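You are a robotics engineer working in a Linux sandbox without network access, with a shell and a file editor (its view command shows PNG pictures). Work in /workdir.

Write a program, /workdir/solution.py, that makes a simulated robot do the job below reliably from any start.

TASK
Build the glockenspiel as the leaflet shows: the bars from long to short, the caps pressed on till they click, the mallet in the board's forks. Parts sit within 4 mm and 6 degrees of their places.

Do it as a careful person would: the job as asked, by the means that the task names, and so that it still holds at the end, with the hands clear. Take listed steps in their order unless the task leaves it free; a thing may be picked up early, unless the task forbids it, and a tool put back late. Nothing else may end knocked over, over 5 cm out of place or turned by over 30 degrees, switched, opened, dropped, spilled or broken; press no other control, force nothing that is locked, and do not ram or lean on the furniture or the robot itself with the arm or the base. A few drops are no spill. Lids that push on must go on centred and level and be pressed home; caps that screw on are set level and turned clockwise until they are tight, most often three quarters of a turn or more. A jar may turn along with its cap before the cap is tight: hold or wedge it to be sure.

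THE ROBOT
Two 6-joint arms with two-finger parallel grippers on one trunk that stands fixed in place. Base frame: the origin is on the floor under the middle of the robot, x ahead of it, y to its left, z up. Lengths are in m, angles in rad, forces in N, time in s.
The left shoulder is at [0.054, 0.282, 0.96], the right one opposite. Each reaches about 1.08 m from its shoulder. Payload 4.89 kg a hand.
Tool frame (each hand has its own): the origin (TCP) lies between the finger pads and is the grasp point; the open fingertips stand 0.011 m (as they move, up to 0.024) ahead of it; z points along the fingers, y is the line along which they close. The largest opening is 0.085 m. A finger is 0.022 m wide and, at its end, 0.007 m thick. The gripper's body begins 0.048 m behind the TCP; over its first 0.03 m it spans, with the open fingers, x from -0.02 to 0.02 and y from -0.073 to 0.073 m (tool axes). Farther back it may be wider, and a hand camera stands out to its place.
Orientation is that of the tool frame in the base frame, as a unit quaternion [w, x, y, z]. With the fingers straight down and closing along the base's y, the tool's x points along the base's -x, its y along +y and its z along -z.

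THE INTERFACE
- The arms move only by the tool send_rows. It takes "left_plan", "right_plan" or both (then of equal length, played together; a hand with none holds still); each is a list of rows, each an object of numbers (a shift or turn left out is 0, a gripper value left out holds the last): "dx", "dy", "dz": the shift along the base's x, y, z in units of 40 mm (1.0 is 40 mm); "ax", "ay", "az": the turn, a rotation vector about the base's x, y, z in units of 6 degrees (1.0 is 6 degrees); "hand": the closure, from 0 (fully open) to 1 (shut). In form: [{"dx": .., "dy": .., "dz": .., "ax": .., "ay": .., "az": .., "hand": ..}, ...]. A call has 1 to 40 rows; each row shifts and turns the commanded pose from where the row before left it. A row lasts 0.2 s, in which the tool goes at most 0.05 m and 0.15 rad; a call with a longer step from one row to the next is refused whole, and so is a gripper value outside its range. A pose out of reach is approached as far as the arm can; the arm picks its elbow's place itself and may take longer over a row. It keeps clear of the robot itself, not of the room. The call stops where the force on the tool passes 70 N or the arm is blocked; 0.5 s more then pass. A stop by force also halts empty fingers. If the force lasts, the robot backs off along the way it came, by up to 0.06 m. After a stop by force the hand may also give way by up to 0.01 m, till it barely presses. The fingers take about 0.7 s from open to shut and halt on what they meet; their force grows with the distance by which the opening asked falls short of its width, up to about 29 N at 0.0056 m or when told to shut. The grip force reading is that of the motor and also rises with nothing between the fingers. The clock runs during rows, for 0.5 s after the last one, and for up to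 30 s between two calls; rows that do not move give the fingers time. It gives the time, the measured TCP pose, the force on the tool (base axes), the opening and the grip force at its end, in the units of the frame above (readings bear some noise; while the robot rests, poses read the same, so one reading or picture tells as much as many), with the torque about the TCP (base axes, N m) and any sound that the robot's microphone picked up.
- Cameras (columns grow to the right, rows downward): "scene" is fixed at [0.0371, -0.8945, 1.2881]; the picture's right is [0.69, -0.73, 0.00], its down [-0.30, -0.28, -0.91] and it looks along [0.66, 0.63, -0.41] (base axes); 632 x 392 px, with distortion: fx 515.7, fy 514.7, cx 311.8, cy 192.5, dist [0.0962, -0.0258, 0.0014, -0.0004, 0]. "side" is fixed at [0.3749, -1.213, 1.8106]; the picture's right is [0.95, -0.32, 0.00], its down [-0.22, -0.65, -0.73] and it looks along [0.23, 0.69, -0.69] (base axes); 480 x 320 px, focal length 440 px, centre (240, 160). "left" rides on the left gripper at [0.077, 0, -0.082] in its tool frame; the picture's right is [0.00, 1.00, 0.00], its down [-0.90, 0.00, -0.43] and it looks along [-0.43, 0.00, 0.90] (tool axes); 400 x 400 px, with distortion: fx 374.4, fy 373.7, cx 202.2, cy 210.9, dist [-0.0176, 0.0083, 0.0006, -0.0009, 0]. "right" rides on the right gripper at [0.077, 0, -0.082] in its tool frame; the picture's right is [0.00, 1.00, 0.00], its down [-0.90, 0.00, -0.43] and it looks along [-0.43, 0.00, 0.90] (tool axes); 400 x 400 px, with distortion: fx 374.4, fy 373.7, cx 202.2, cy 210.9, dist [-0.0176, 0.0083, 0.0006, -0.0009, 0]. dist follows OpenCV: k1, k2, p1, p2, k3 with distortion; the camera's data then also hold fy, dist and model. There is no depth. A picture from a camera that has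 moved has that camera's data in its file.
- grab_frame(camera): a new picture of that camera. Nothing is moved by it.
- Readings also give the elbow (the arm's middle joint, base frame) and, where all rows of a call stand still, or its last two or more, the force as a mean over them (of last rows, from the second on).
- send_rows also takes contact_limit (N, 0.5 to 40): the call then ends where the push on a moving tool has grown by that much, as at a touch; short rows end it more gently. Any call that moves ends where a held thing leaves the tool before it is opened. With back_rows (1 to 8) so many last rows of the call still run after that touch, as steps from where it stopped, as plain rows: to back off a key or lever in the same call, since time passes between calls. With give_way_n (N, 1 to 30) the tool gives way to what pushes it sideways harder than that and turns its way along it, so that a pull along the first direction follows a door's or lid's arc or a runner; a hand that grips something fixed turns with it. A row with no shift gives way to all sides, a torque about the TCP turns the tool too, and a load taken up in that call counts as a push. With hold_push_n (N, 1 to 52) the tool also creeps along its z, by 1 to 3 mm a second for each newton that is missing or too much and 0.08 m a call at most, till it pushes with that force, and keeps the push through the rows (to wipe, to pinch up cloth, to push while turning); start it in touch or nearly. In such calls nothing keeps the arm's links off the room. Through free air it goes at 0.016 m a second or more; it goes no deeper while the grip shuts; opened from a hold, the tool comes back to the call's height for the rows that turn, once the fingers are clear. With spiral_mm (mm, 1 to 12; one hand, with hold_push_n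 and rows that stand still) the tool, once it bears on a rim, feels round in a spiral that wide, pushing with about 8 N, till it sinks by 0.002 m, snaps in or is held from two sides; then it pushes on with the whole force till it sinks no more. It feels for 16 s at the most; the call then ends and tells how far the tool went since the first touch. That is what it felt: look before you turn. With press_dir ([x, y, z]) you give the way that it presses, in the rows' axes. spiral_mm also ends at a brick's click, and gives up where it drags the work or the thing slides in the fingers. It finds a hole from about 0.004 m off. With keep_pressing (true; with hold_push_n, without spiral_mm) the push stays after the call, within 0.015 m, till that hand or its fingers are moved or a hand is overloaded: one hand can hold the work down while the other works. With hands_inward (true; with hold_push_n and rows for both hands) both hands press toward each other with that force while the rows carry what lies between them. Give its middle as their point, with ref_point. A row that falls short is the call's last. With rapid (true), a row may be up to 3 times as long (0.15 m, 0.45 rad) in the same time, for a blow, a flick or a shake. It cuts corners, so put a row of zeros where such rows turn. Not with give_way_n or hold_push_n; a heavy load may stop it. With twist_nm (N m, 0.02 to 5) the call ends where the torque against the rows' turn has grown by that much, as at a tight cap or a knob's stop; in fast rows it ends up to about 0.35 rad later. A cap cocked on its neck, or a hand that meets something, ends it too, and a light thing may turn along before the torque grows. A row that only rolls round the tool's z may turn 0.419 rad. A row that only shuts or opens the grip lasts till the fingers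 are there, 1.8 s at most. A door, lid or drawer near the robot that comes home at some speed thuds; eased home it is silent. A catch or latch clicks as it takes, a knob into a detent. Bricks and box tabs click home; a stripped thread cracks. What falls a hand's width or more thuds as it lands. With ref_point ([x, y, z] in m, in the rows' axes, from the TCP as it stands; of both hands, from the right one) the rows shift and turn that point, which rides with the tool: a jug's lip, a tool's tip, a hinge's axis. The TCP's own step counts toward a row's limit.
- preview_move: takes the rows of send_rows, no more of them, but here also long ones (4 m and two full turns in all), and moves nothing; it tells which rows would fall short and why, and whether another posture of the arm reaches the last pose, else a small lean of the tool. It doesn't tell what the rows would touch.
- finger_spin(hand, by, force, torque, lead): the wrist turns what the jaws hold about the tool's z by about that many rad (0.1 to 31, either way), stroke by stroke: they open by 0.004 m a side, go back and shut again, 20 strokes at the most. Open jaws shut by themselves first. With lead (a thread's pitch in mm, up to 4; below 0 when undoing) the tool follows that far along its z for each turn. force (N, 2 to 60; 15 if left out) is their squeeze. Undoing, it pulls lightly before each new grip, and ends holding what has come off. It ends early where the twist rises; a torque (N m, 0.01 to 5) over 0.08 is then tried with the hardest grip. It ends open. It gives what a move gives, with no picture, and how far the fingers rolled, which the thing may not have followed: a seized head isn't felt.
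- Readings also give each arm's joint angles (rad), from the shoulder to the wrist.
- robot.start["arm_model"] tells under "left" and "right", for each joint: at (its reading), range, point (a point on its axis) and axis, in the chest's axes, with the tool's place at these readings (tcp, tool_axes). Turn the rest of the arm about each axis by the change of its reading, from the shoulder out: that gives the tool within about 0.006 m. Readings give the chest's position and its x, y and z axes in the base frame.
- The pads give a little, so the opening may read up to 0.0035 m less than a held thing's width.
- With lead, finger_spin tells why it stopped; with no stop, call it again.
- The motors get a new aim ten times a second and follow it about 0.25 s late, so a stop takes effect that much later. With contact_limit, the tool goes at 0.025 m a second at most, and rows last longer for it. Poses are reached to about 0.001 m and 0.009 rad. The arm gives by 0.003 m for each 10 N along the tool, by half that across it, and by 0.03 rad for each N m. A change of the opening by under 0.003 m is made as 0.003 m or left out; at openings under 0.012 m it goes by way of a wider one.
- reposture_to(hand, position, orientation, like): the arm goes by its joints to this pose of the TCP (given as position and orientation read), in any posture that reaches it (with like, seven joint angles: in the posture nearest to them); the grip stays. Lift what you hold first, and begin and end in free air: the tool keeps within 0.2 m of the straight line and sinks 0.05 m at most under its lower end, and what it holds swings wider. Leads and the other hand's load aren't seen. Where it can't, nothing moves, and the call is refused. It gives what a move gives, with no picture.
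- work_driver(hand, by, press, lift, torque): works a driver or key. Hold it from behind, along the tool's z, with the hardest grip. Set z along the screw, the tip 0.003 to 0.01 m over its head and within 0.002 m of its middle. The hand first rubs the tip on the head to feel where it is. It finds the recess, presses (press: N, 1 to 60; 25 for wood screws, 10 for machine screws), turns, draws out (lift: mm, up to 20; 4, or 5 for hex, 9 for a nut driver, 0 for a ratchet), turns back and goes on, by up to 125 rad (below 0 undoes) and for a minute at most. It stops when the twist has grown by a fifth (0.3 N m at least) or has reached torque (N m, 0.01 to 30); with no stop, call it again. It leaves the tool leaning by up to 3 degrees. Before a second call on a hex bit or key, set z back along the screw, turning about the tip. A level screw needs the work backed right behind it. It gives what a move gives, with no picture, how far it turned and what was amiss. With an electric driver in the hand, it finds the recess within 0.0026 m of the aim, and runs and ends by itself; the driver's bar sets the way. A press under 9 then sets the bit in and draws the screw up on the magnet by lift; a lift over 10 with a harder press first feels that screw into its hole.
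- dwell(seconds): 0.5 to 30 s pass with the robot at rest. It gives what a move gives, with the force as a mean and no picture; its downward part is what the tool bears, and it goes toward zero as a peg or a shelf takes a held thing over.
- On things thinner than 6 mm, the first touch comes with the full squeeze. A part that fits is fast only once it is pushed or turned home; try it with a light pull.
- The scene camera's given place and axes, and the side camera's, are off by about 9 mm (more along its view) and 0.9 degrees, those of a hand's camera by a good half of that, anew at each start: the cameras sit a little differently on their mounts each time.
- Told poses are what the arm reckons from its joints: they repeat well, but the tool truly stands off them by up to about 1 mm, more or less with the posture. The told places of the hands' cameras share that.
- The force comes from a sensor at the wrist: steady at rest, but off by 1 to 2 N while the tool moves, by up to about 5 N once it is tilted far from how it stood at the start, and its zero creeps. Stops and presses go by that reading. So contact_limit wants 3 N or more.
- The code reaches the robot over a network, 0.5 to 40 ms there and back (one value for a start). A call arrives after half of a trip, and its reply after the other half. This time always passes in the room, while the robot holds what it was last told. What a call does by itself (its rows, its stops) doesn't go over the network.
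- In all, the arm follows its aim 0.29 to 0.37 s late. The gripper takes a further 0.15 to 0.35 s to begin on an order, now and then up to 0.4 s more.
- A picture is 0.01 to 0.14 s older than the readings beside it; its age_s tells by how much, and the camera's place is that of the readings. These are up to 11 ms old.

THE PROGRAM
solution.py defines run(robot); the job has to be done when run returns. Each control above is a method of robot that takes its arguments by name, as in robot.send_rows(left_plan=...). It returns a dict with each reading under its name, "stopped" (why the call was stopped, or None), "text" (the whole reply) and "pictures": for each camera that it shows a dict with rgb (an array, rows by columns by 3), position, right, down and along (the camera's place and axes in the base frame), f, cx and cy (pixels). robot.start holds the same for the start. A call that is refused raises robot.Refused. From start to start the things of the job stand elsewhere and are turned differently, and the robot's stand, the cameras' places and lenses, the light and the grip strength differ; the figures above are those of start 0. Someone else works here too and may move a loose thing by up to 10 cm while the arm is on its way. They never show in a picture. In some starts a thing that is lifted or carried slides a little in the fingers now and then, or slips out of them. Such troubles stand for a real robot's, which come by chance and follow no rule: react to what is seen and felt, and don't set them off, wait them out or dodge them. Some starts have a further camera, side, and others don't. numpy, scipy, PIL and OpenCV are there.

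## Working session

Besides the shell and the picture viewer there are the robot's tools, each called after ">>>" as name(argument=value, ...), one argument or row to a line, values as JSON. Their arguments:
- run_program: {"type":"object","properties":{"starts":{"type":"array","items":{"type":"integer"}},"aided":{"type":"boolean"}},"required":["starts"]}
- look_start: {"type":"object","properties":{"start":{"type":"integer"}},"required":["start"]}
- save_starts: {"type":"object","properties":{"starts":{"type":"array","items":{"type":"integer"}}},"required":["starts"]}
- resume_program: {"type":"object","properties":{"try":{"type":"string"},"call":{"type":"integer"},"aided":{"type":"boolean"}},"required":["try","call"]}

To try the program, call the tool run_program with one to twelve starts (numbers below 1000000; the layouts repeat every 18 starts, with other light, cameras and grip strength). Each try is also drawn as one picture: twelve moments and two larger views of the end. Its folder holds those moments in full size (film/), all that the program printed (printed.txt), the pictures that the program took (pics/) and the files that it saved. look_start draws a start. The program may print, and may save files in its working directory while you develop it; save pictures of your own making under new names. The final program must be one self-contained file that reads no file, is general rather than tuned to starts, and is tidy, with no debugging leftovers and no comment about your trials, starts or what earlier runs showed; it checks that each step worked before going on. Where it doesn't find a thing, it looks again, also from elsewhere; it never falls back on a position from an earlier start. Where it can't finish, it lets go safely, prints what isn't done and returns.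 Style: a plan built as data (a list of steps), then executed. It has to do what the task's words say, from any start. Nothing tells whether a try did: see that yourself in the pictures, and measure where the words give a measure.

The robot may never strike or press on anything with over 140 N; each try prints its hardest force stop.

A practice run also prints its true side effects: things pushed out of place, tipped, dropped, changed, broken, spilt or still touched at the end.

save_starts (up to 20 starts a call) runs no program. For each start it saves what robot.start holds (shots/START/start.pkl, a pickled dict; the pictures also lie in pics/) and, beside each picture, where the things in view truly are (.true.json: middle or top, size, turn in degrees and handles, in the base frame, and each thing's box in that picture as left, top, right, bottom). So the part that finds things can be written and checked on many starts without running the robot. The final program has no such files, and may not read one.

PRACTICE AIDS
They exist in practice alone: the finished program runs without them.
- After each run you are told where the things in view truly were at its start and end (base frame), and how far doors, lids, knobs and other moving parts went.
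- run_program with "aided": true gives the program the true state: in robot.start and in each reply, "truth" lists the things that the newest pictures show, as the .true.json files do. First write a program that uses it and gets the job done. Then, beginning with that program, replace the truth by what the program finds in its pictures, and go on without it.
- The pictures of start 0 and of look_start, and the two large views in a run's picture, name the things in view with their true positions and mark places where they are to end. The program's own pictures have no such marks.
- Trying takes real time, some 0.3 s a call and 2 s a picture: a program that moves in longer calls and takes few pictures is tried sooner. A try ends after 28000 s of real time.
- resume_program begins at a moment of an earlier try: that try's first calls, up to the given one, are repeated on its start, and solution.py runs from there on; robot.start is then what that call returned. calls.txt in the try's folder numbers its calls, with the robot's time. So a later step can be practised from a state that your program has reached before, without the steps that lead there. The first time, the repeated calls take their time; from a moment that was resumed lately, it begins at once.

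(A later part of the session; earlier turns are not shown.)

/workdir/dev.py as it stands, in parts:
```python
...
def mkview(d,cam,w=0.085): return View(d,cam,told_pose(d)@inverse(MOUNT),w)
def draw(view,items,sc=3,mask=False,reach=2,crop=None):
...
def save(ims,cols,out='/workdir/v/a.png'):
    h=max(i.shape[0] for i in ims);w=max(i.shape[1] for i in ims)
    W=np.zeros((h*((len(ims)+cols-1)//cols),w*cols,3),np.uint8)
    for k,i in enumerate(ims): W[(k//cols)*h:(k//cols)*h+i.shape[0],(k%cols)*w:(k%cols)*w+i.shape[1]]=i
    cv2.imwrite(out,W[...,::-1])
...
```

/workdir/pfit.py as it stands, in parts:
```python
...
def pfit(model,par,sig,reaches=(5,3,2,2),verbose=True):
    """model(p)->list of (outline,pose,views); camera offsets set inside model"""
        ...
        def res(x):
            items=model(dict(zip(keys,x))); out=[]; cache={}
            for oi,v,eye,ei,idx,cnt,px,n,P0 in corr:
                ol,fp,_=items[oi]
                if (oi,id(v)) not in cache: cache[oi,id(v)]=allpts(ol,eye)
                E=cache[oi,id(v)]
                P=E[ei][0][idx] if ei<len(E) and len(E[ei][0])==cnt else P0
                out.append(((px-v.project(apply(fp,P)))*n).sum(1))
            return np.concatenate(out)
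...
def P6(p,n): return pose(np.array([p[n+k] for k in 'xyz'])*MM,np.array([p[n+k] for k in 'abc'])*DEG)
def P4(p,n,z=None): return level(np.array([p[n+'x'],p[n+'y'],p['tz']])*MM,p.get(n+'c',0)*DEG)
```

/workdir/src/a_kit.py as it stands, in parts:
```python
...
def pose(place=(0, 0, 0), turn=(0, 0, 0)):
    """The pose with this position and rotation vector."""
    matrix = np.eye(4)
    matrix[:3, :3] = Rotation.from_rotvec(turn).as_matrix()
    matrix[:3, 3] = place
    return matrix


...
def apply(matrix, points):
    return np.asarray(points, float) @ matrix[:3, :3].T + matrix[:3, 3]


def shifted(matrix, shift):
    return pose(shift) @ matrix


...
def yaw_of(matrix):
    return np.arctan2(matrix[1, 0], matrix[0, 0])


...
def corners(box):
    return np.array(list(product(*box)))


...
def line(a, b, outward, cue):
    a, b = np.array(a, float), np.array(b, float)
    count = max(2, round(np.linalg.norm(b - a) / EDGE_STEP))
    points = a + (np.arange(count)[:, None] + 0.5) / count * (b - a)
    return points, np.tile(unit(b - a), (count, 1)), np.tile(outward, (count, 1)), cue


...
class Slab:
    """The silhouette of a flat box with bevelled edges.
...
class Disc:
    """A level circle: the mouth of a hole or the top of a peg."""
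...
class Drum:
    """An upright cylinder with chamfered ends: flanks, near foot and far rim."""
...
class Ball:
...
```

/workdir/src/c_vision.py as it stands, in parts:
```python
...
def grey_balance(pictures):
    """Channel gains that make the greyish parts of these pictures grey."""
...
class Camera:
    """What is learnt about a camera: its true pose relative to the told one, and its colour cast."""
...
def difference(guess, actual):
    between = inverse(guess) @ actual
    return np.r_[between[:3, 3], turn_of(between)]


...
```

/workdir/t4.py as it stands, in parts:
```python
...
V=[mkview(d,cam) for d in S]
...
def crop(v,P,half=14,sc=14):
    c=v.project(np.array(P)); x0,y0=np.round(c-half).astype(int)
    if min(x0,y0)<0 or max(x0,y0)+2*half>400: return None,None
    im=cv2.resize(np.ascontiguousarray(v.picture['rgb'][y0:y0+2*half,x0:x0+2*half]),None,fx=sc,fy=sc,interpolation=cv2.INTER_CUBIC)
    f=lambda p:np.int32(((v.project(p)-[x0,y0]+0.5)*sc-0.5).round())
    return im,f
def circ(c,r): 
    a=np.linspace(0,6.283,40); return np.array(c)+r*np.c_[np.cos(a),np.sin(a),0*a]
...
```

```bash
cd /workdir && cat > t6.py <<'EOF'
from pfit import *
S=pickle.load(open('model_shots.pkl','rb'))
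off,poses=pickle.load(open('cam0_right.pkl','rb'))
cam=Camera(off,grey_balance(S[9:])); V=[mkview(d,cam) for d in S]
g=float(sys.argv[1])
for v in V:
    v.hsv; v.cue('warm'); v.rgb=v.rgb**g
T0=[v.told.copy() for v in V]
par=dict(zip(['cam'+k for k in 'xyzabc'],difference(np.eye(4),off)/np.r_[[MM]*3,[DEG]*3]))
for n,T in zip(['B','R','G','k1','k2','k3','k4'],poses):
    par[n+'x'],par[n+'y']=T[:2,3]/MM
    if n in 'BRG': par[n+'c']=yaw_of(T)/DEG
par.update(tz=720,bl=310,bw=225,bt=9.5,bb=2,fl=254,fw=16,ft=22,hu=136.7,hz=20,hr=4.6,cr=6.5,ch=13)
par.update(pu=136.5,pl=45.5,ps=29.7,pv=18,ph=25,pr=4,pt=2.8)
for i in range(9,27):
    for k in 'xyz': par['jj%d%s'%(i,k)]=0
def model(p):
    cam.offset=P6(p,'cam'); m=lambda *a:[x*MM for x in a]
    for i in range(9,27): V[i].told=shifted(T0[i],m(*[p['jj%d%s'%(i,k)] for k in 'xyz']))
    rail=lambda c:[Slab(*m(p['fl'],p['fw'],p['ft'],p['ft']),c)]+[Disc(m(s*p['hu'],0,p['hz']),p['hr']*MM) for s in(-1,1)]
    pegs=[]
    for u,d in((-p['pu'],p['pl']),(p['pu'],p['ps'])):
        for s in(-1,1):
            pegs+=[Disc(m(u,p['pv']+s*d,p['ph']),p['pt']*MM,'any'),Rod(m(u,p['pv']+s*d,11),m(u,p['pv']+s*d,21),p['pr']*MM,'any')]
    return [([Slab(*m(p['bl'],p['bw'],0,p['bt']),'warm',p['bb']*MM)],P4(p,'B'),V[9:22]),(pegs,P4(p,'B'),V[11:18]),(rail('red'),P4(p,'R'),V[19:24]),(rail('green'),P4(p,'G'),V[24:])]+[([Drum(*m(p['cr'],p['ch'],1.5))],P4(p,k),V[19:24]) for k in('k1','k2','k3','k4')]
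p=pfit(model,par,{'tz':0.1,'jj':0.15},(4,3,2,2))
pickle.dump(p,open('p_right.pkl','wb'))
EOF
time python3 t6.py 1; python3 t6.py 2.2
```

```text
n 6196 mad 0.173
camx=2.78(0.11)  camy=-3.10(0.13)  camz=-5.97(0.12)  cama=-0.14(0.02)  camb=-0.17(0.02)  camc=-0.75(0.02)  Bx=827.22(0.07)  By=-89.15(0.07)  Bc=-93.28(0.02)  Rx=769.43(0.11)  Ry=-328.36(0.08)  Rc=2.36(0.04)  Gx=880.85(0.14)  Gy=-572.10(0.15)  Gc=-76.36(0.04)  k1x=677.19(0.11)  k1y=-385.68(0.13)  k2x=757.85(0.12)  k2y=-420.34(0.12)  k3x=813.07(0.12)  k3y=-366.47(0.14)  k4x=723.02(0.11)  k4y=-386.92(0.13)  tz=720.09(0.10)  bl=310.00(3.00)  bw=225.00(3.00)  bt=9.50(3.00)  bb=2.00(3.00)  fl=254.50(0.22)  fw=15.62(0.05)  ft=21.26(0.12)  hu=136.29(0.12)  hz=20.12(0.16)  hr=4.55(0.06)  cr=6.37(0.04)  ch=12.94(0.18)  pu=136.17(0.06)  pl=45.57(0.11)  ps=29.67(0.09)  pv=17.80(0.09)  ph=25.50(0.12)  pr=3.90(0.07)  pt=2.72(0.06)  jj9x=-0.08(0.10)  jj9y=-0.17(0.10)  jj9z=0.13(0.11)  jj10x=0.49(0.09)  jj10y=-0.05(0.10)  jj10z=0.30(0.11)  jj11x=-0.02(0.08)  jj11y=0.18(0.09)  jj11z=-0.08(0.10)  jj12x=0.00(0.11)  jj12y=-0.03(0.08)  jj12z=0.03(0.12)  jj13x=-0.06(0.10)  jj13y=0.03(0.09)  jj13z=-0.10(0.12)  jj14x=0.05(0.13)  jj14y=0.33(0.08)  jj14z=0.19(0.11)  jj15x=-0.10(0.11)  jj15y=0.10(0.12)  jj15z=-0.02(0.10)  jj16x=0.04(0.10)  jj16y=0.01(0.12)  jj16z=-0.01(0.12)  jj17x=-0.24(0.12)  jj17y=0.25(0.10)  jj17z=0.06(0.10)  jj18x=0.29(0.09)  jj18y=-0.17(0.13)  jj18z=-0.13(0.13)  jj19x=-0.02(0.10)  jj19y=-0.07(0.10)  jj19z=-0.16(0.12)  jj20x=-0.03(0.09)  jj20y=-0.03(0.11)  jj20z=-0.09(0.11)  jj21x=-0.18(0.09)  jj21y=0.04(0.11)  jj21z=-0.35(0.09)  jj22x=-0.04(0.10)  jj22y=-0.42(0.09)  jj22z=0.03(0.13)  jj23x=-0.09(0.11)  jj23y=-0.01(0.12)  jj23z=-0.05(0.12)  jj24x=0.08(0.12)  jj24y=-0.06(0.13)  jj24z=0.06(0.13)  jj25x=-0.08(0.12)  jj25y=0.03(0.13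)  jj25z=-0.09(0.12)  jj26x=-0.01(0.12)  jj26y=0.03(0.13)  jj26z=0.08(0.13)
n 6200 mad 0.167
camx=2.77(0.11)  camy=-3.10(0.13)  camz=-6.29(0.12)  cama=-0.15(0.02)  camb=-0.17(0.02)  camc=-0.74(0.02)  Bx=827.31(0.07)  By=-89.19(0.08)  Bc=-93.28(0.02)  Rx=769.42(0.11)  Ry=-328.47(0.09)  Rc=2.36(0.04)  Gx=880.65(0.14)  Gy=-572.05(0.15)  Gc=-76.37(0.04)  k1x=677.11(0.11)  k1y=-385.76(0.13)  k2x=757.85(0.12)  k2y=-420.48(0.12)  k3x=813.09(0.12)  k3y=-366.44(0.14)  k4x=722.99(0.11)  k4y=-387.01(0.13)  tz=720.08(0.10)  bl=310.00(3.00)  bw=225.00(3.00)  bt=9.50(3.00)  bb=2.00(3.00)  fl=254.63(0.22)  fw=15.53(0.06)  ft=21.80(0.12)  hu=136.29(0.12)  hz=20.29(0.17)  hr=4.73(0.06)  cr=6.51(0.04)  ch=12.89(0.18)  pu=136.22(0.06)  pl=45.61(0.10)  ps=29.75(0.08)  pv=17.75(0.09)  ph=25.54(0.12)  pr=3.97(0.06)  pt=2.70(0.05)  jj9x=-0.09(0.10)  jj9y=-0.15(0.10)  jj9z=0.17(0.11)  jj10x=0.47(0.09)  jj10y=-0.02(0.10)  jj10z=0.33(0.11)  jj11x=0.05(0.08)  jj11y=0.15(0.09)  jj11z=-0.07(0.10)  jj12x=-0.01(0.11)  jj12y=-0.04(0.09)  jj12z=0.03(0.12)  jj13x=-0.04(0.10)  jj13y=-0.00(0.09)  jj13z=-0.11(0.12)  jj14x=0.04(0.13)  jj14y=0.34(0.08)  jj14z=0.19(0.11)  jj15x=-0.06(0.11)  jj15y=0.08(0.12)  jj15z=-0.02(0.10)  jj16x=0.00(0.10)  jj16y=0.02(0.12)  jj16z=-0.03(0.13)  jj17x=-0.24(0.12)  jj17y=0.25(0.10)  jj17z=0.03(0.10)  jj18x=0.25(0.09)  jj18y=-0.18(0.13)  jj18z=-0.14(0.13)  jj19x=-0.03(0.10)  jj19y=-0.02(0.10)  jj19z=-0.11(0.12)  jj20x=-0.08(0.09)  jj20y=-0.09(0.11)  jj20z=-0.22(0.11)  jj21x=-0.11(0.09)  jj21y=0.12(0.11)  jj21z=-0.34(0.09)  jj22x=-0.05(0.10)  jj22y=-0.39(0.09)  jj22z=0.05(0.13)  jj23x=-0.09(0.11)  jj23y=-0.07(0.12)  jj23z=-0.01(0.12)  jj24x=0.09(0.12)  jj24y=-0.04(0.13)  jj24z=0.07(0.13)  jj25x=-0.09(0.12)  jj25y=0.07(0.13)  jj25z=-0.06(0.12)  jj26x=-0.00(0.12)  jj26y=-0.03(0.13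)  jj26z=0.08(0.13)
real	0m20.462s
user	0m20.911s
sys	0m0.346s
```

```bash
cd /workdir && sed -i 's/bl=310,bw=225,bt=9.5,bb=2,/bl=310.3,bw=225.3,bt=9.5,bb=1.9,/' t6.py && python3 t6.py 2.2 | cut -c1-900; grep -h -A12 '"glockenspiel board"' shots/0/pics/000_scene.true.json | head -40; grep -i -E "board|rail" runs/008_start0/printed.txt | head
```

```text
n 6215 mad 0.187
camx=2.79(0.11)  camy=-2.98(0.12)  camz=-6.76(0.12)  cama=-0.14(0.02)  camb=-0.17(0.02)  camc=-0.74(0.02)  Bx=827.41(0.07)  By=-89.18(0.07)  Bc=-93.28(0.02)  Rx=769.42(0.11)  Ry=-328.57(0.08)  Rc=2.36(0.04)  Gx=880.62(0.13)  Gy=-572.12(0.16)  Gc=-76.40(0.04)  k1x=677.02(0.11)  k1y=-385.81(0.13)  k2x=757.87(0.12)  k2y=-420.60(0.11)  k3x=813.17(0.12)  k3y=-366.47(0.14)  k4x=722.98(0.11)  k4y=-387.06(0.13)  tz=720.05(0.10)  bl=310.30(3.00)  bw=225.30(3.00)  bt=9.50(3.00)  bb=1.90(3.00)  fl=254.98(0.26)  fw=16.00(3.00)  ft=21.92(0.27)  hu=136.43(0.12)  hz=20.53(0.13)  hr=4.76(0.06)  cr=6.50(0.04)  ch=13.10(0.15)  pu=136.34(0.06)  pl=45.72(0.11)  ps=29.82(0.09)  pv=17.73(0.09)  ph=25.64(0.12)  pr=3.97(0.07)  pt=2.71(0.06)  jj9x=-0.04(0.10)  jj9y=-0.12(0.10)  jj9z=0.21(0.11)  jj10x=0.50(0.09)  jj10y=0.01(0.10)  jj10z=0.33(0.11)  jj11x=0.12(0.08)  jj11y=0.17(0.09)  jj11z=-0.07(0.10)  jj12x=-0.0
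{"time_s": 0.0, "things": [{"name": "glockenspiel board", "centre": [0.827, -0.09, 0.735], "size": [0.31, 0.225, 0.031], "yaw": -93.0, "tilt": 0, "foot_top_z": [0.72, 0.751], "box": [212, 177, 366, 250]}, {"name": "red felted rail", "centre": [0.769, -0.329, 0.739], "size": [0.294, 0.016, 0.038], "yaw": -178.0, "tilt": 0, "foot_top_z": [0.72, 0.758], "box": [300, 219, 391, 287]}, {"name": "green felted rail", "centre": [0.881, -0.572, 0.736], "size": [0.294, 0.016, 0.032], "yaw": -76.0, "tilt": 0, "foot_top_z": [0.72, 0.752], "box": [410, 247, 576, 303]}, {"name": "red bar", "centre": [0.717, 0.245, 0.734], "size": [0.025, 0.159, 0.005], "yaw": -98.0, "tilt": 0, "foot_top_z": [0.732, 0.737], "box": [137, 172, 198, 192]}, {"name": "orange bar", "centre": [0.97, 0.206, 0.734], "size": [0.025, 0.153, 0.005], "yaw": -90.0, "tilt": 0, "foot_top_z": [0.732, 0.737], "box": [228, 154, 264, 169]}, {"name": "yellow bar", "centre": [0.701, 0.136, 0.734], "size": [0.025, 0.146, 0.005], "yaw": -98.0, "tilt": 0, "foot_top_z": [0.732, 0.737], "box": [158, 185, 216, 206]}, {"name": "green bar", "centre": [0.97, 0.316, 0.734], "size": [0.025, 0.139, 0.005], "yaw": -90.0, "tilt": 0, "foot_top_z": [0.732, 0.737], "box": [206, 144, 247, 159]}, {"name": "teal bar", "centre": [0.97, 0.151, 0.734], "size": [0.025, 0.133, 0.005], "yaw": -90.0, "tilt": 0, "foot_top_z": [0.732, 0.737], "box": [243, 157, 282, 173]}, {"name": "blue bar", "centre": [0.725, 0.299, 0.734], "size": [0.025, 0.126, 0.005], "yaw": -98.0, "tilt": 0, "foot_top_z": [0.732, 0.737], "box": [135, 168, 183, 184]}, {"name": "purple bar", "centre": [0.97, 0.261, 0.734], "size": [0.025, 0.119, 0.005], "yaw": -90.0, "tilt": 0, "foot_top_z": [0.732, 0.737], "box": [220, 149, 256, 162]}, {"name": "pink bar", "centre": [0.709, 0.19, 0.734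], "size": [0.025, 0.112, 0.005], "yaw": -98.0, "tilt": 0, "foot_top_z": [0.732, 0.737], "box": [156, 180, 200, 196]}, {"name": "mallet", "centre": [0.662, -0.013, 0.741], "size": [0.204, 0.022, 0.022], "yaw": -96.0, "tilt": 9, "foot_top_z": [0.729, 0.754], "box": [188, 200, 240, 235]}, {"name": "pin cap", "centre": [0.677, -0.386, 0.726], "size": [0.013, 0.013, 0.013], "yaw": -179.0, "tilt": 0, "foot_top_z": [0.72, 0.733], "box": [339, 277, 345, 286]}, {"name": "pin cap", "centre": [0.758, -0.42, 0.726], "size": [0.013, 0.013, 0.013], "yaw": -43.0, "tilt": 0, "foot_top_z": [0.72, 0.733], "box": [379, 266, 386, 274]}, {"name": "pin cap", "centre": [0.813, -0.366, 0.726], "size": [0.013, 0.013, 0.013], "yaw": -170.0, "tilt": 0, "foot_top_z": [0.72, 0.733], "box": [373, 246, 380, 254]}, {"name": "pin cap", "centre": [0.723, -0.387, 0.726], "size": [0.013, 0.013, 0.013], "yaw": 35.0, "tilt": 0, "foot_top_z": [0.72, 0.733], "box": [354, 267, 361, 276]}]}
```

```bash
cd /workdir && python3 - <<'EOF'
s=open('pfit.py').read()
s=s.replace("P=E[ei][0][idx] if ei<len(E) and len(E[ei][0])==cnt else P0","P=P0 if ei>=len(E) else E[ei][0][idx] if len(E[ei][0])==cnt else np.stack([np.interp((idx+.5)/cnt,(np.arange(len(c))+.5)/len(c),c) for c in E[ei][0].T],1)")
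open('pfit.py','w').write(s)
EOF
python3 t6.py 2.2 | cut -c1-850
```

```text
n 6171 mad 0.154
camx=2.84(0.11)  camy=-3.19(0.15)  camz=-5.07(0.24)  cama=-0.14(0.02)  camb=-0.18(0.02)  camc=-0.79(0.02)  Bx=827.08(0.08)  By=-89.18(0.08)  Bc=-93.25(0.02)  Rx=769.45(0.11)  Ry=-328.34(0.09)  Rc=2.41(0.04)  Gx=880.87(0.14)  Gy=-571.95(0.15)  Gc=-76.33(0.04)  k1x=677.36(0.12)  k1y=-385.41(0.14)  k2x=757.78(0.12)  k2y=-419.88(0.15)  k3x=812.99(0.13)  k3y=-366.20(0.15)  k4x=723.04(0.12)  k4y=-386.61(0.14)  tz=720.08(0.10)  bl=309.46(0.19)  bw=224.58(0.17)  bt=9.48(0.32)  bb=2.55(0.22)  fl=254.05(0.26)  fw=15.54(0.05)  ft=21.21(0.16)  hu=135.91(0.14)  hz=19.95(0.19)  hr=4.73(0.06)  cr=6.49(0.04)  ch=12.63(0.21)  pu=135.89(0.09)  pl=45.34(0.11)  ps=29.59(0.09)  pv=17.79(0.09)  ph=25.25(0.20)  pr=3.93(0.06)  pt=2.68(0.06)  jj9x=-0.20(0.10)  jj9y=-0.15(0.10)  jj9z=0.08(0.11)  jj10x=0.38(0.10)  jj10y=-0.05(0.10)  jj10z=0.33(0.11)  jj11x=-0.15(0.
```

```bash
cd /workdir && cat > t7.py <<'EOF'
from t4 import *
from pfit import *
p=pickle.load(open('p_right.pkl','rb')); cam.offset=P6(p,'cam')
for i in range(9,27): V[i].told=shifted(V[i].told,[p['jj%d%s'%(i,k)]*MM for k in 'xyz'])
ims=[]
for n,top,idx in(('R',38,(20,21,22,23)),('G',32,(25,26))):
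  T=P4(p,n)
  for i in idx:
    k=0
    for j in range(8):
        u=(j-3.5)*32.05
        if np.linalg.norm(V[i].eye-apply(T,np.array([u,0,30])*MM))>0.19 or k>=3: continue
        im,f=crop(V[i],apply(T,np.array([u,0,(top+21)/2])*MM),20,8)
        if im is None: continue
        k+=1
        for z in(21.4,top):
            for q in f(apply(T,circ([u,0,z],2)[::2]*MM)): cv2.circle(im,tuple(map(int,q)),1,(0,0,255),-1)
        ims.append(im)
save(ims,6)
EOF
python3 t7.py
```

```text
(no output)
```

View /workdir/v/a.png

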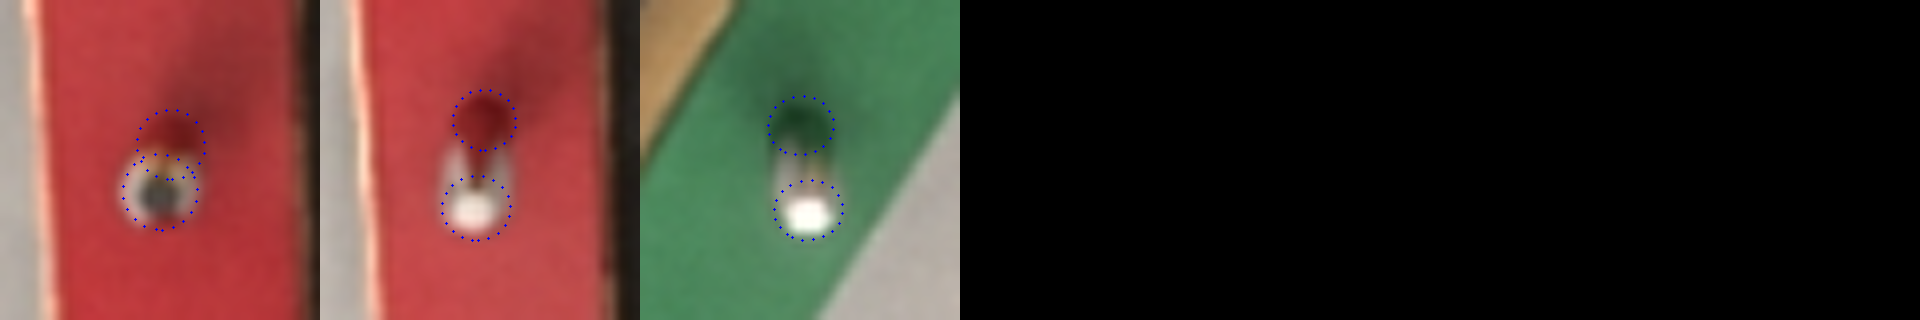

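```bash
cd /workdir && cat > t8.py <<'EOF'
from t4 import *
from pfit import *
p=pickle.load(open('p_right.pkl','rb')); cam.offset=P6(p,'cam')
for i in range(9,27): V[i].told=shifted(V[i].told,[p['jj%d%s'%(i,k)]*MM for k in 'xyz'])
B=P4(p,'B')
def box(im,f,T,b,col=(0,0,255)):
    C=corners(b)*MM
    for i in range(8):
        for j in range(i):
            if (np.abs(C[i]-C[j])>1e-9).sum()==1: cv2.line(im,tuple(map(int,f(apply(T,C[i])))),tuple(map(int,f(apply(T,C[j])))),col,1)
ims=[]
for i in(16,17,18):
    for u in(-55,55):
        im,f=crop(V[i],apply(B,np.array([u,-95,20])*MM),26,7)
        if im is None: continue
        for s in(-1,1): box(im,f,B,[(u-5,u+5),(-95+s*5,-95+s*10),(9.5,31)])
        ims.append(im)
q=dict(Mx=662,My=-13,Mz=741.5,Ma=0,Mb=0,Mc=-96,br=11,sr=3.8)
def model(q):
    T=pose(np.array([q['Mx'],q['My'],q['Mz']])*MM,(0,0,q['Mc']*DEG))@pose(turn=(0,q['Mb']*DEG,0))
    return [([Ball((0.091,0,0),q['br']*MM,'red'),Rod((-0.1,0,0),(0.078,0,0),q['sr']*MM,'any')],T,[V[i] for i in(9,10,16,17,18)])]
for v in V: v.hsv; v.rgb=v.rgb**2.2
q=pfit(model,q,{},(4,3,2,2,2))
ol,T,_=model(q)[0]
for i in (16,17,18): ims.append(draw(V[i],[(ol,T)],3,crop=(150,110,280,230) if i==16 else (80,110,210,230) if i==17 else (200,110,330,230)))
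ims.append(draw(V[18],[(ol,T)],3,crop=(190,260,310,380)))
save(ims,5)
EOF
python3 t8.py
```

```text
n 990 mad 0.251
Mx=661.92(0.04)  My=-12.76(0.08)  Mz=742.12(0.08)  Ma=0.00(3.00)  Mb=0.14(0.08)  Mc=-95.61(0.03)  br=10.85(0.05)  sr=3.45(0.03)
```

View /workdir/v/a.png

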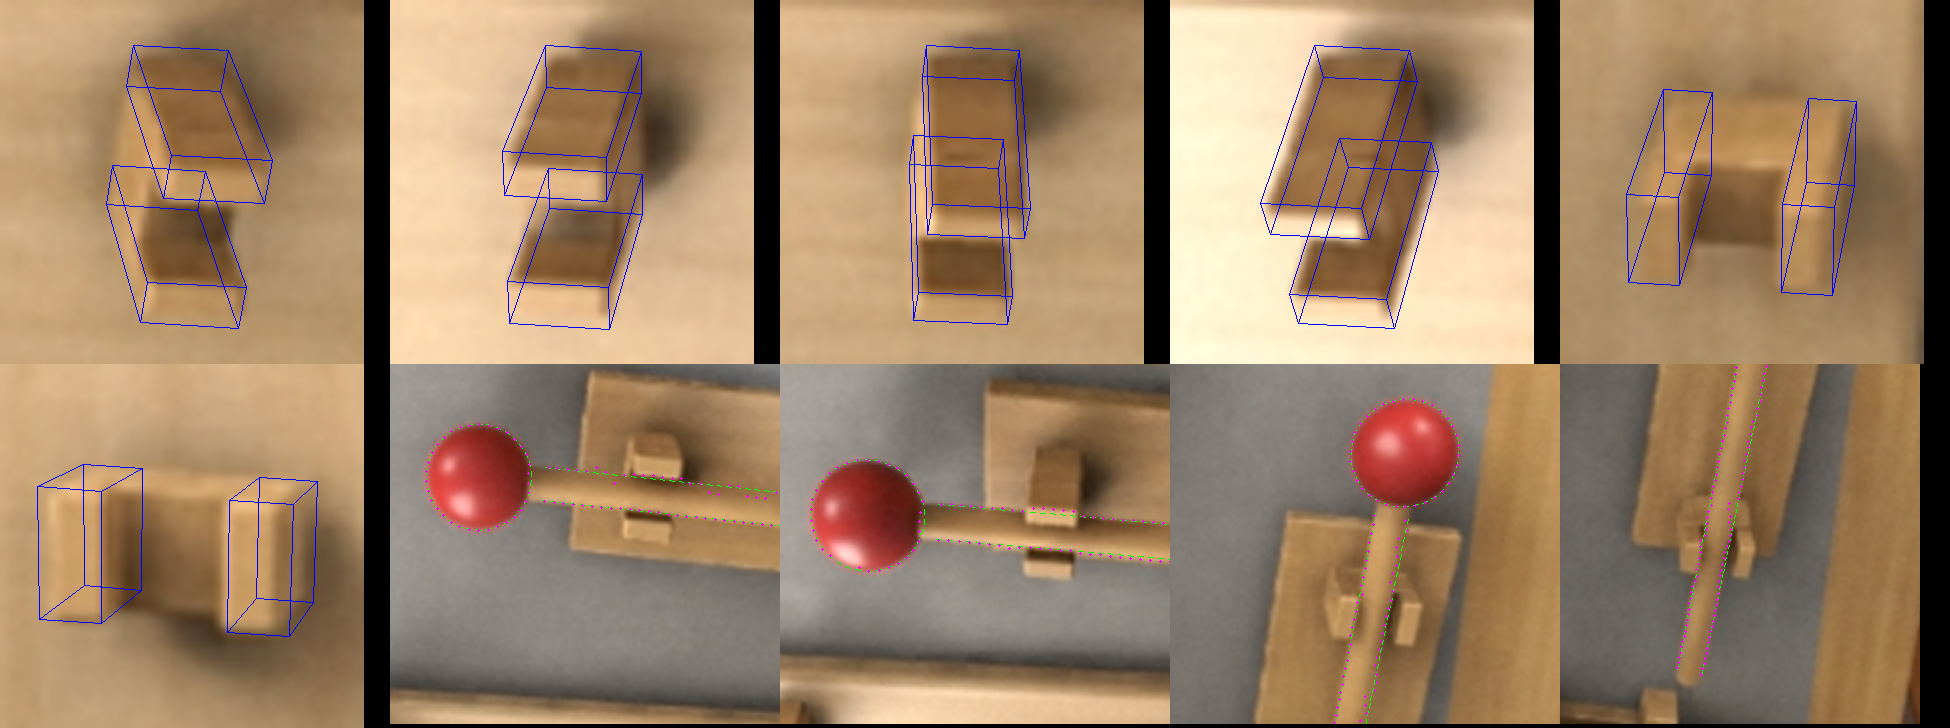

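```bash
cd /workdir
head -12 runs/008_start0/calls.txt; ls runs/007_start0/pics | head; cat runs/007_start0/pics/$(ls runs/007_start0/pics | sed -n 9p); python3 -c "
import pickle;d=pickle.load(open('shots/0/start.pkl','rb'));print({k:(v if k not in('pictures','text','arm_model') else '..') for k,v in d.items()});print(d['pictures']['left'].keys());print(d['arm_model']['left'])
import cv2;print(cv2.__version__,hasattr(cv2,'SIFT_create'))"; python3 --version; grep -i -m5 "short" runs/00*/printed.txt | cut -c1-700
```

```text
1 2.7 s send_rows
2 4.2 s send_rows
3 5.6 s send_rows
4 7.1 s send_rows
5 8.6 s send_rows
6 10.0 s send_rows
7 11.5 s send_rows
8 13.9 s send_rows
9 16.4 s send_rows
10 18.9 s send_rows
11 21.4 s send_rows
12 23.8 s send_rows
000_left.json
000_left.png
000_right.json
000_right.png
000_scene.json
000_scene.png
000_side.json
000_side.png
069_left.json
069_left.png
{"position": [0.6062, 0.2174, 0.964], "right": [-0.0028, 1.0, -0.0001], "down": [0.9016, 0.0025, 0.4326], "along": [0.4326, 0.0012, -0.9016], "f": 374.4, "cx": 202.2, "cy": 210.9, "fy": 373.7, "dist": [-0.0176, 0.0083, 0.0006, -0.0009, 0], "model": "radial", "age_s": 0.028}{'stopped': None, 'text': '..', 'time_s': 0.0, 'left_position': [0.6771, 0.2606, 1.0461], 'left_orientation': [0.0, -0.001, 1.0, 0.0], 'left_contact_force': [0.0, 0.0, 0.0], 'left_ft_torque': [0.0, 0.0, 0.0], 'left_width': 0.0851, 'left_gripper_force': 0.0, 'left_joint angles': [0.04, 0.332, 0.0, 1.429, 1.759, 1.571, 0.042], 'left_elbow': [0.198, 0.407, 1.3619], 'right_position': [0.5138, -0.3283, 1.0284], 'right_orientation': [0.0, 0.0, 1.0, 0.0], 'right_contact_force': [0.0, 0.0, 0.0], 'right_ft_torque': [0.0, 0.0, 0.0], 'right_width': 0.0851, 'right_gripper_force': 0.1, 'right_joint angles': [-0.094, -0.075, 0.0, 1.939,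 1.864, 1.571, -0.094], 'right_elbow': [0.0289, -0.4099, 1.384], 'chest position': [-0.0, 0.0, 0.96], 'chest axes': [[1.0, 0.0, 0.0], [0.0, 1.0, 0.0], [0.0, 0.0, 1.0]], 'pictures': '..', 'arm_model': '..'}
dict_keys(['position', 'right', 'down', 'along', 'f', 'cx', 'cy', 'fy', 'dist', 'model', 'age_s', 'rgb'])
{'at': [0.04084, 0.33109, 0.0, 1.42925, 1.75999, 1.56992, 0.04206], 'range': [[-2.96706, 2.96706], [-1.65806, 1.95477], [0.0, 0.0], [0.03491, 2.86234], [-1.15192, 4.76475], [-2.96706, 2.96706], [-3.05433, 3.05433]], 'point': [[0.06, 0.42, 0.0], [0.0544, 0.2821, 0.0], [0.0544, 0.2821, 0.0], [0.1977, 0.4074, 0.4019], [0.5824, 0.3916, 0.3281], [0.5772, 0.2647, 0.3281], [0.6771, 0.2606, 0.2281]], 'axis': [[0.0, 0.0, -1.0], [0.0409, 0.9992, 0.0], [0.0, 0.0, 0.0], [0.0409, 0.9992, 0.0], [-0.0409, -0.9992, 0.0], [0.9992, -0.0409, -0.0002], [0.0003, 0.0008, 1.0]], 'slides': [False, False, False, False, False, False, False], 'tcp': [0.6771, 0.2604, 0.086], 'tool_axes': [[-1.0, -0.0013, 0.0003], [-0.0013, 1.0, -0.0008], [-0.0003, -0.0008, -1.0]]}
4.12.0 True
Python 3.13.15
runs/006_start0/printed.txt:{'stopped': None, 'text': 'right hand would fall short: row 1 (row 1: joint 3 at its end (1 is at the shoulder); short by 0.215 m and 0.0 rad; no clear posture reaches the last pose from here)', 'right hand would fall short': 'row 1 (row 1: joint 3 at its end (1 is at the shoulder); short by 0.215 m and 0.0 rad; no clear posture reaches the last pose from here)', 'pictures': {}}
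```

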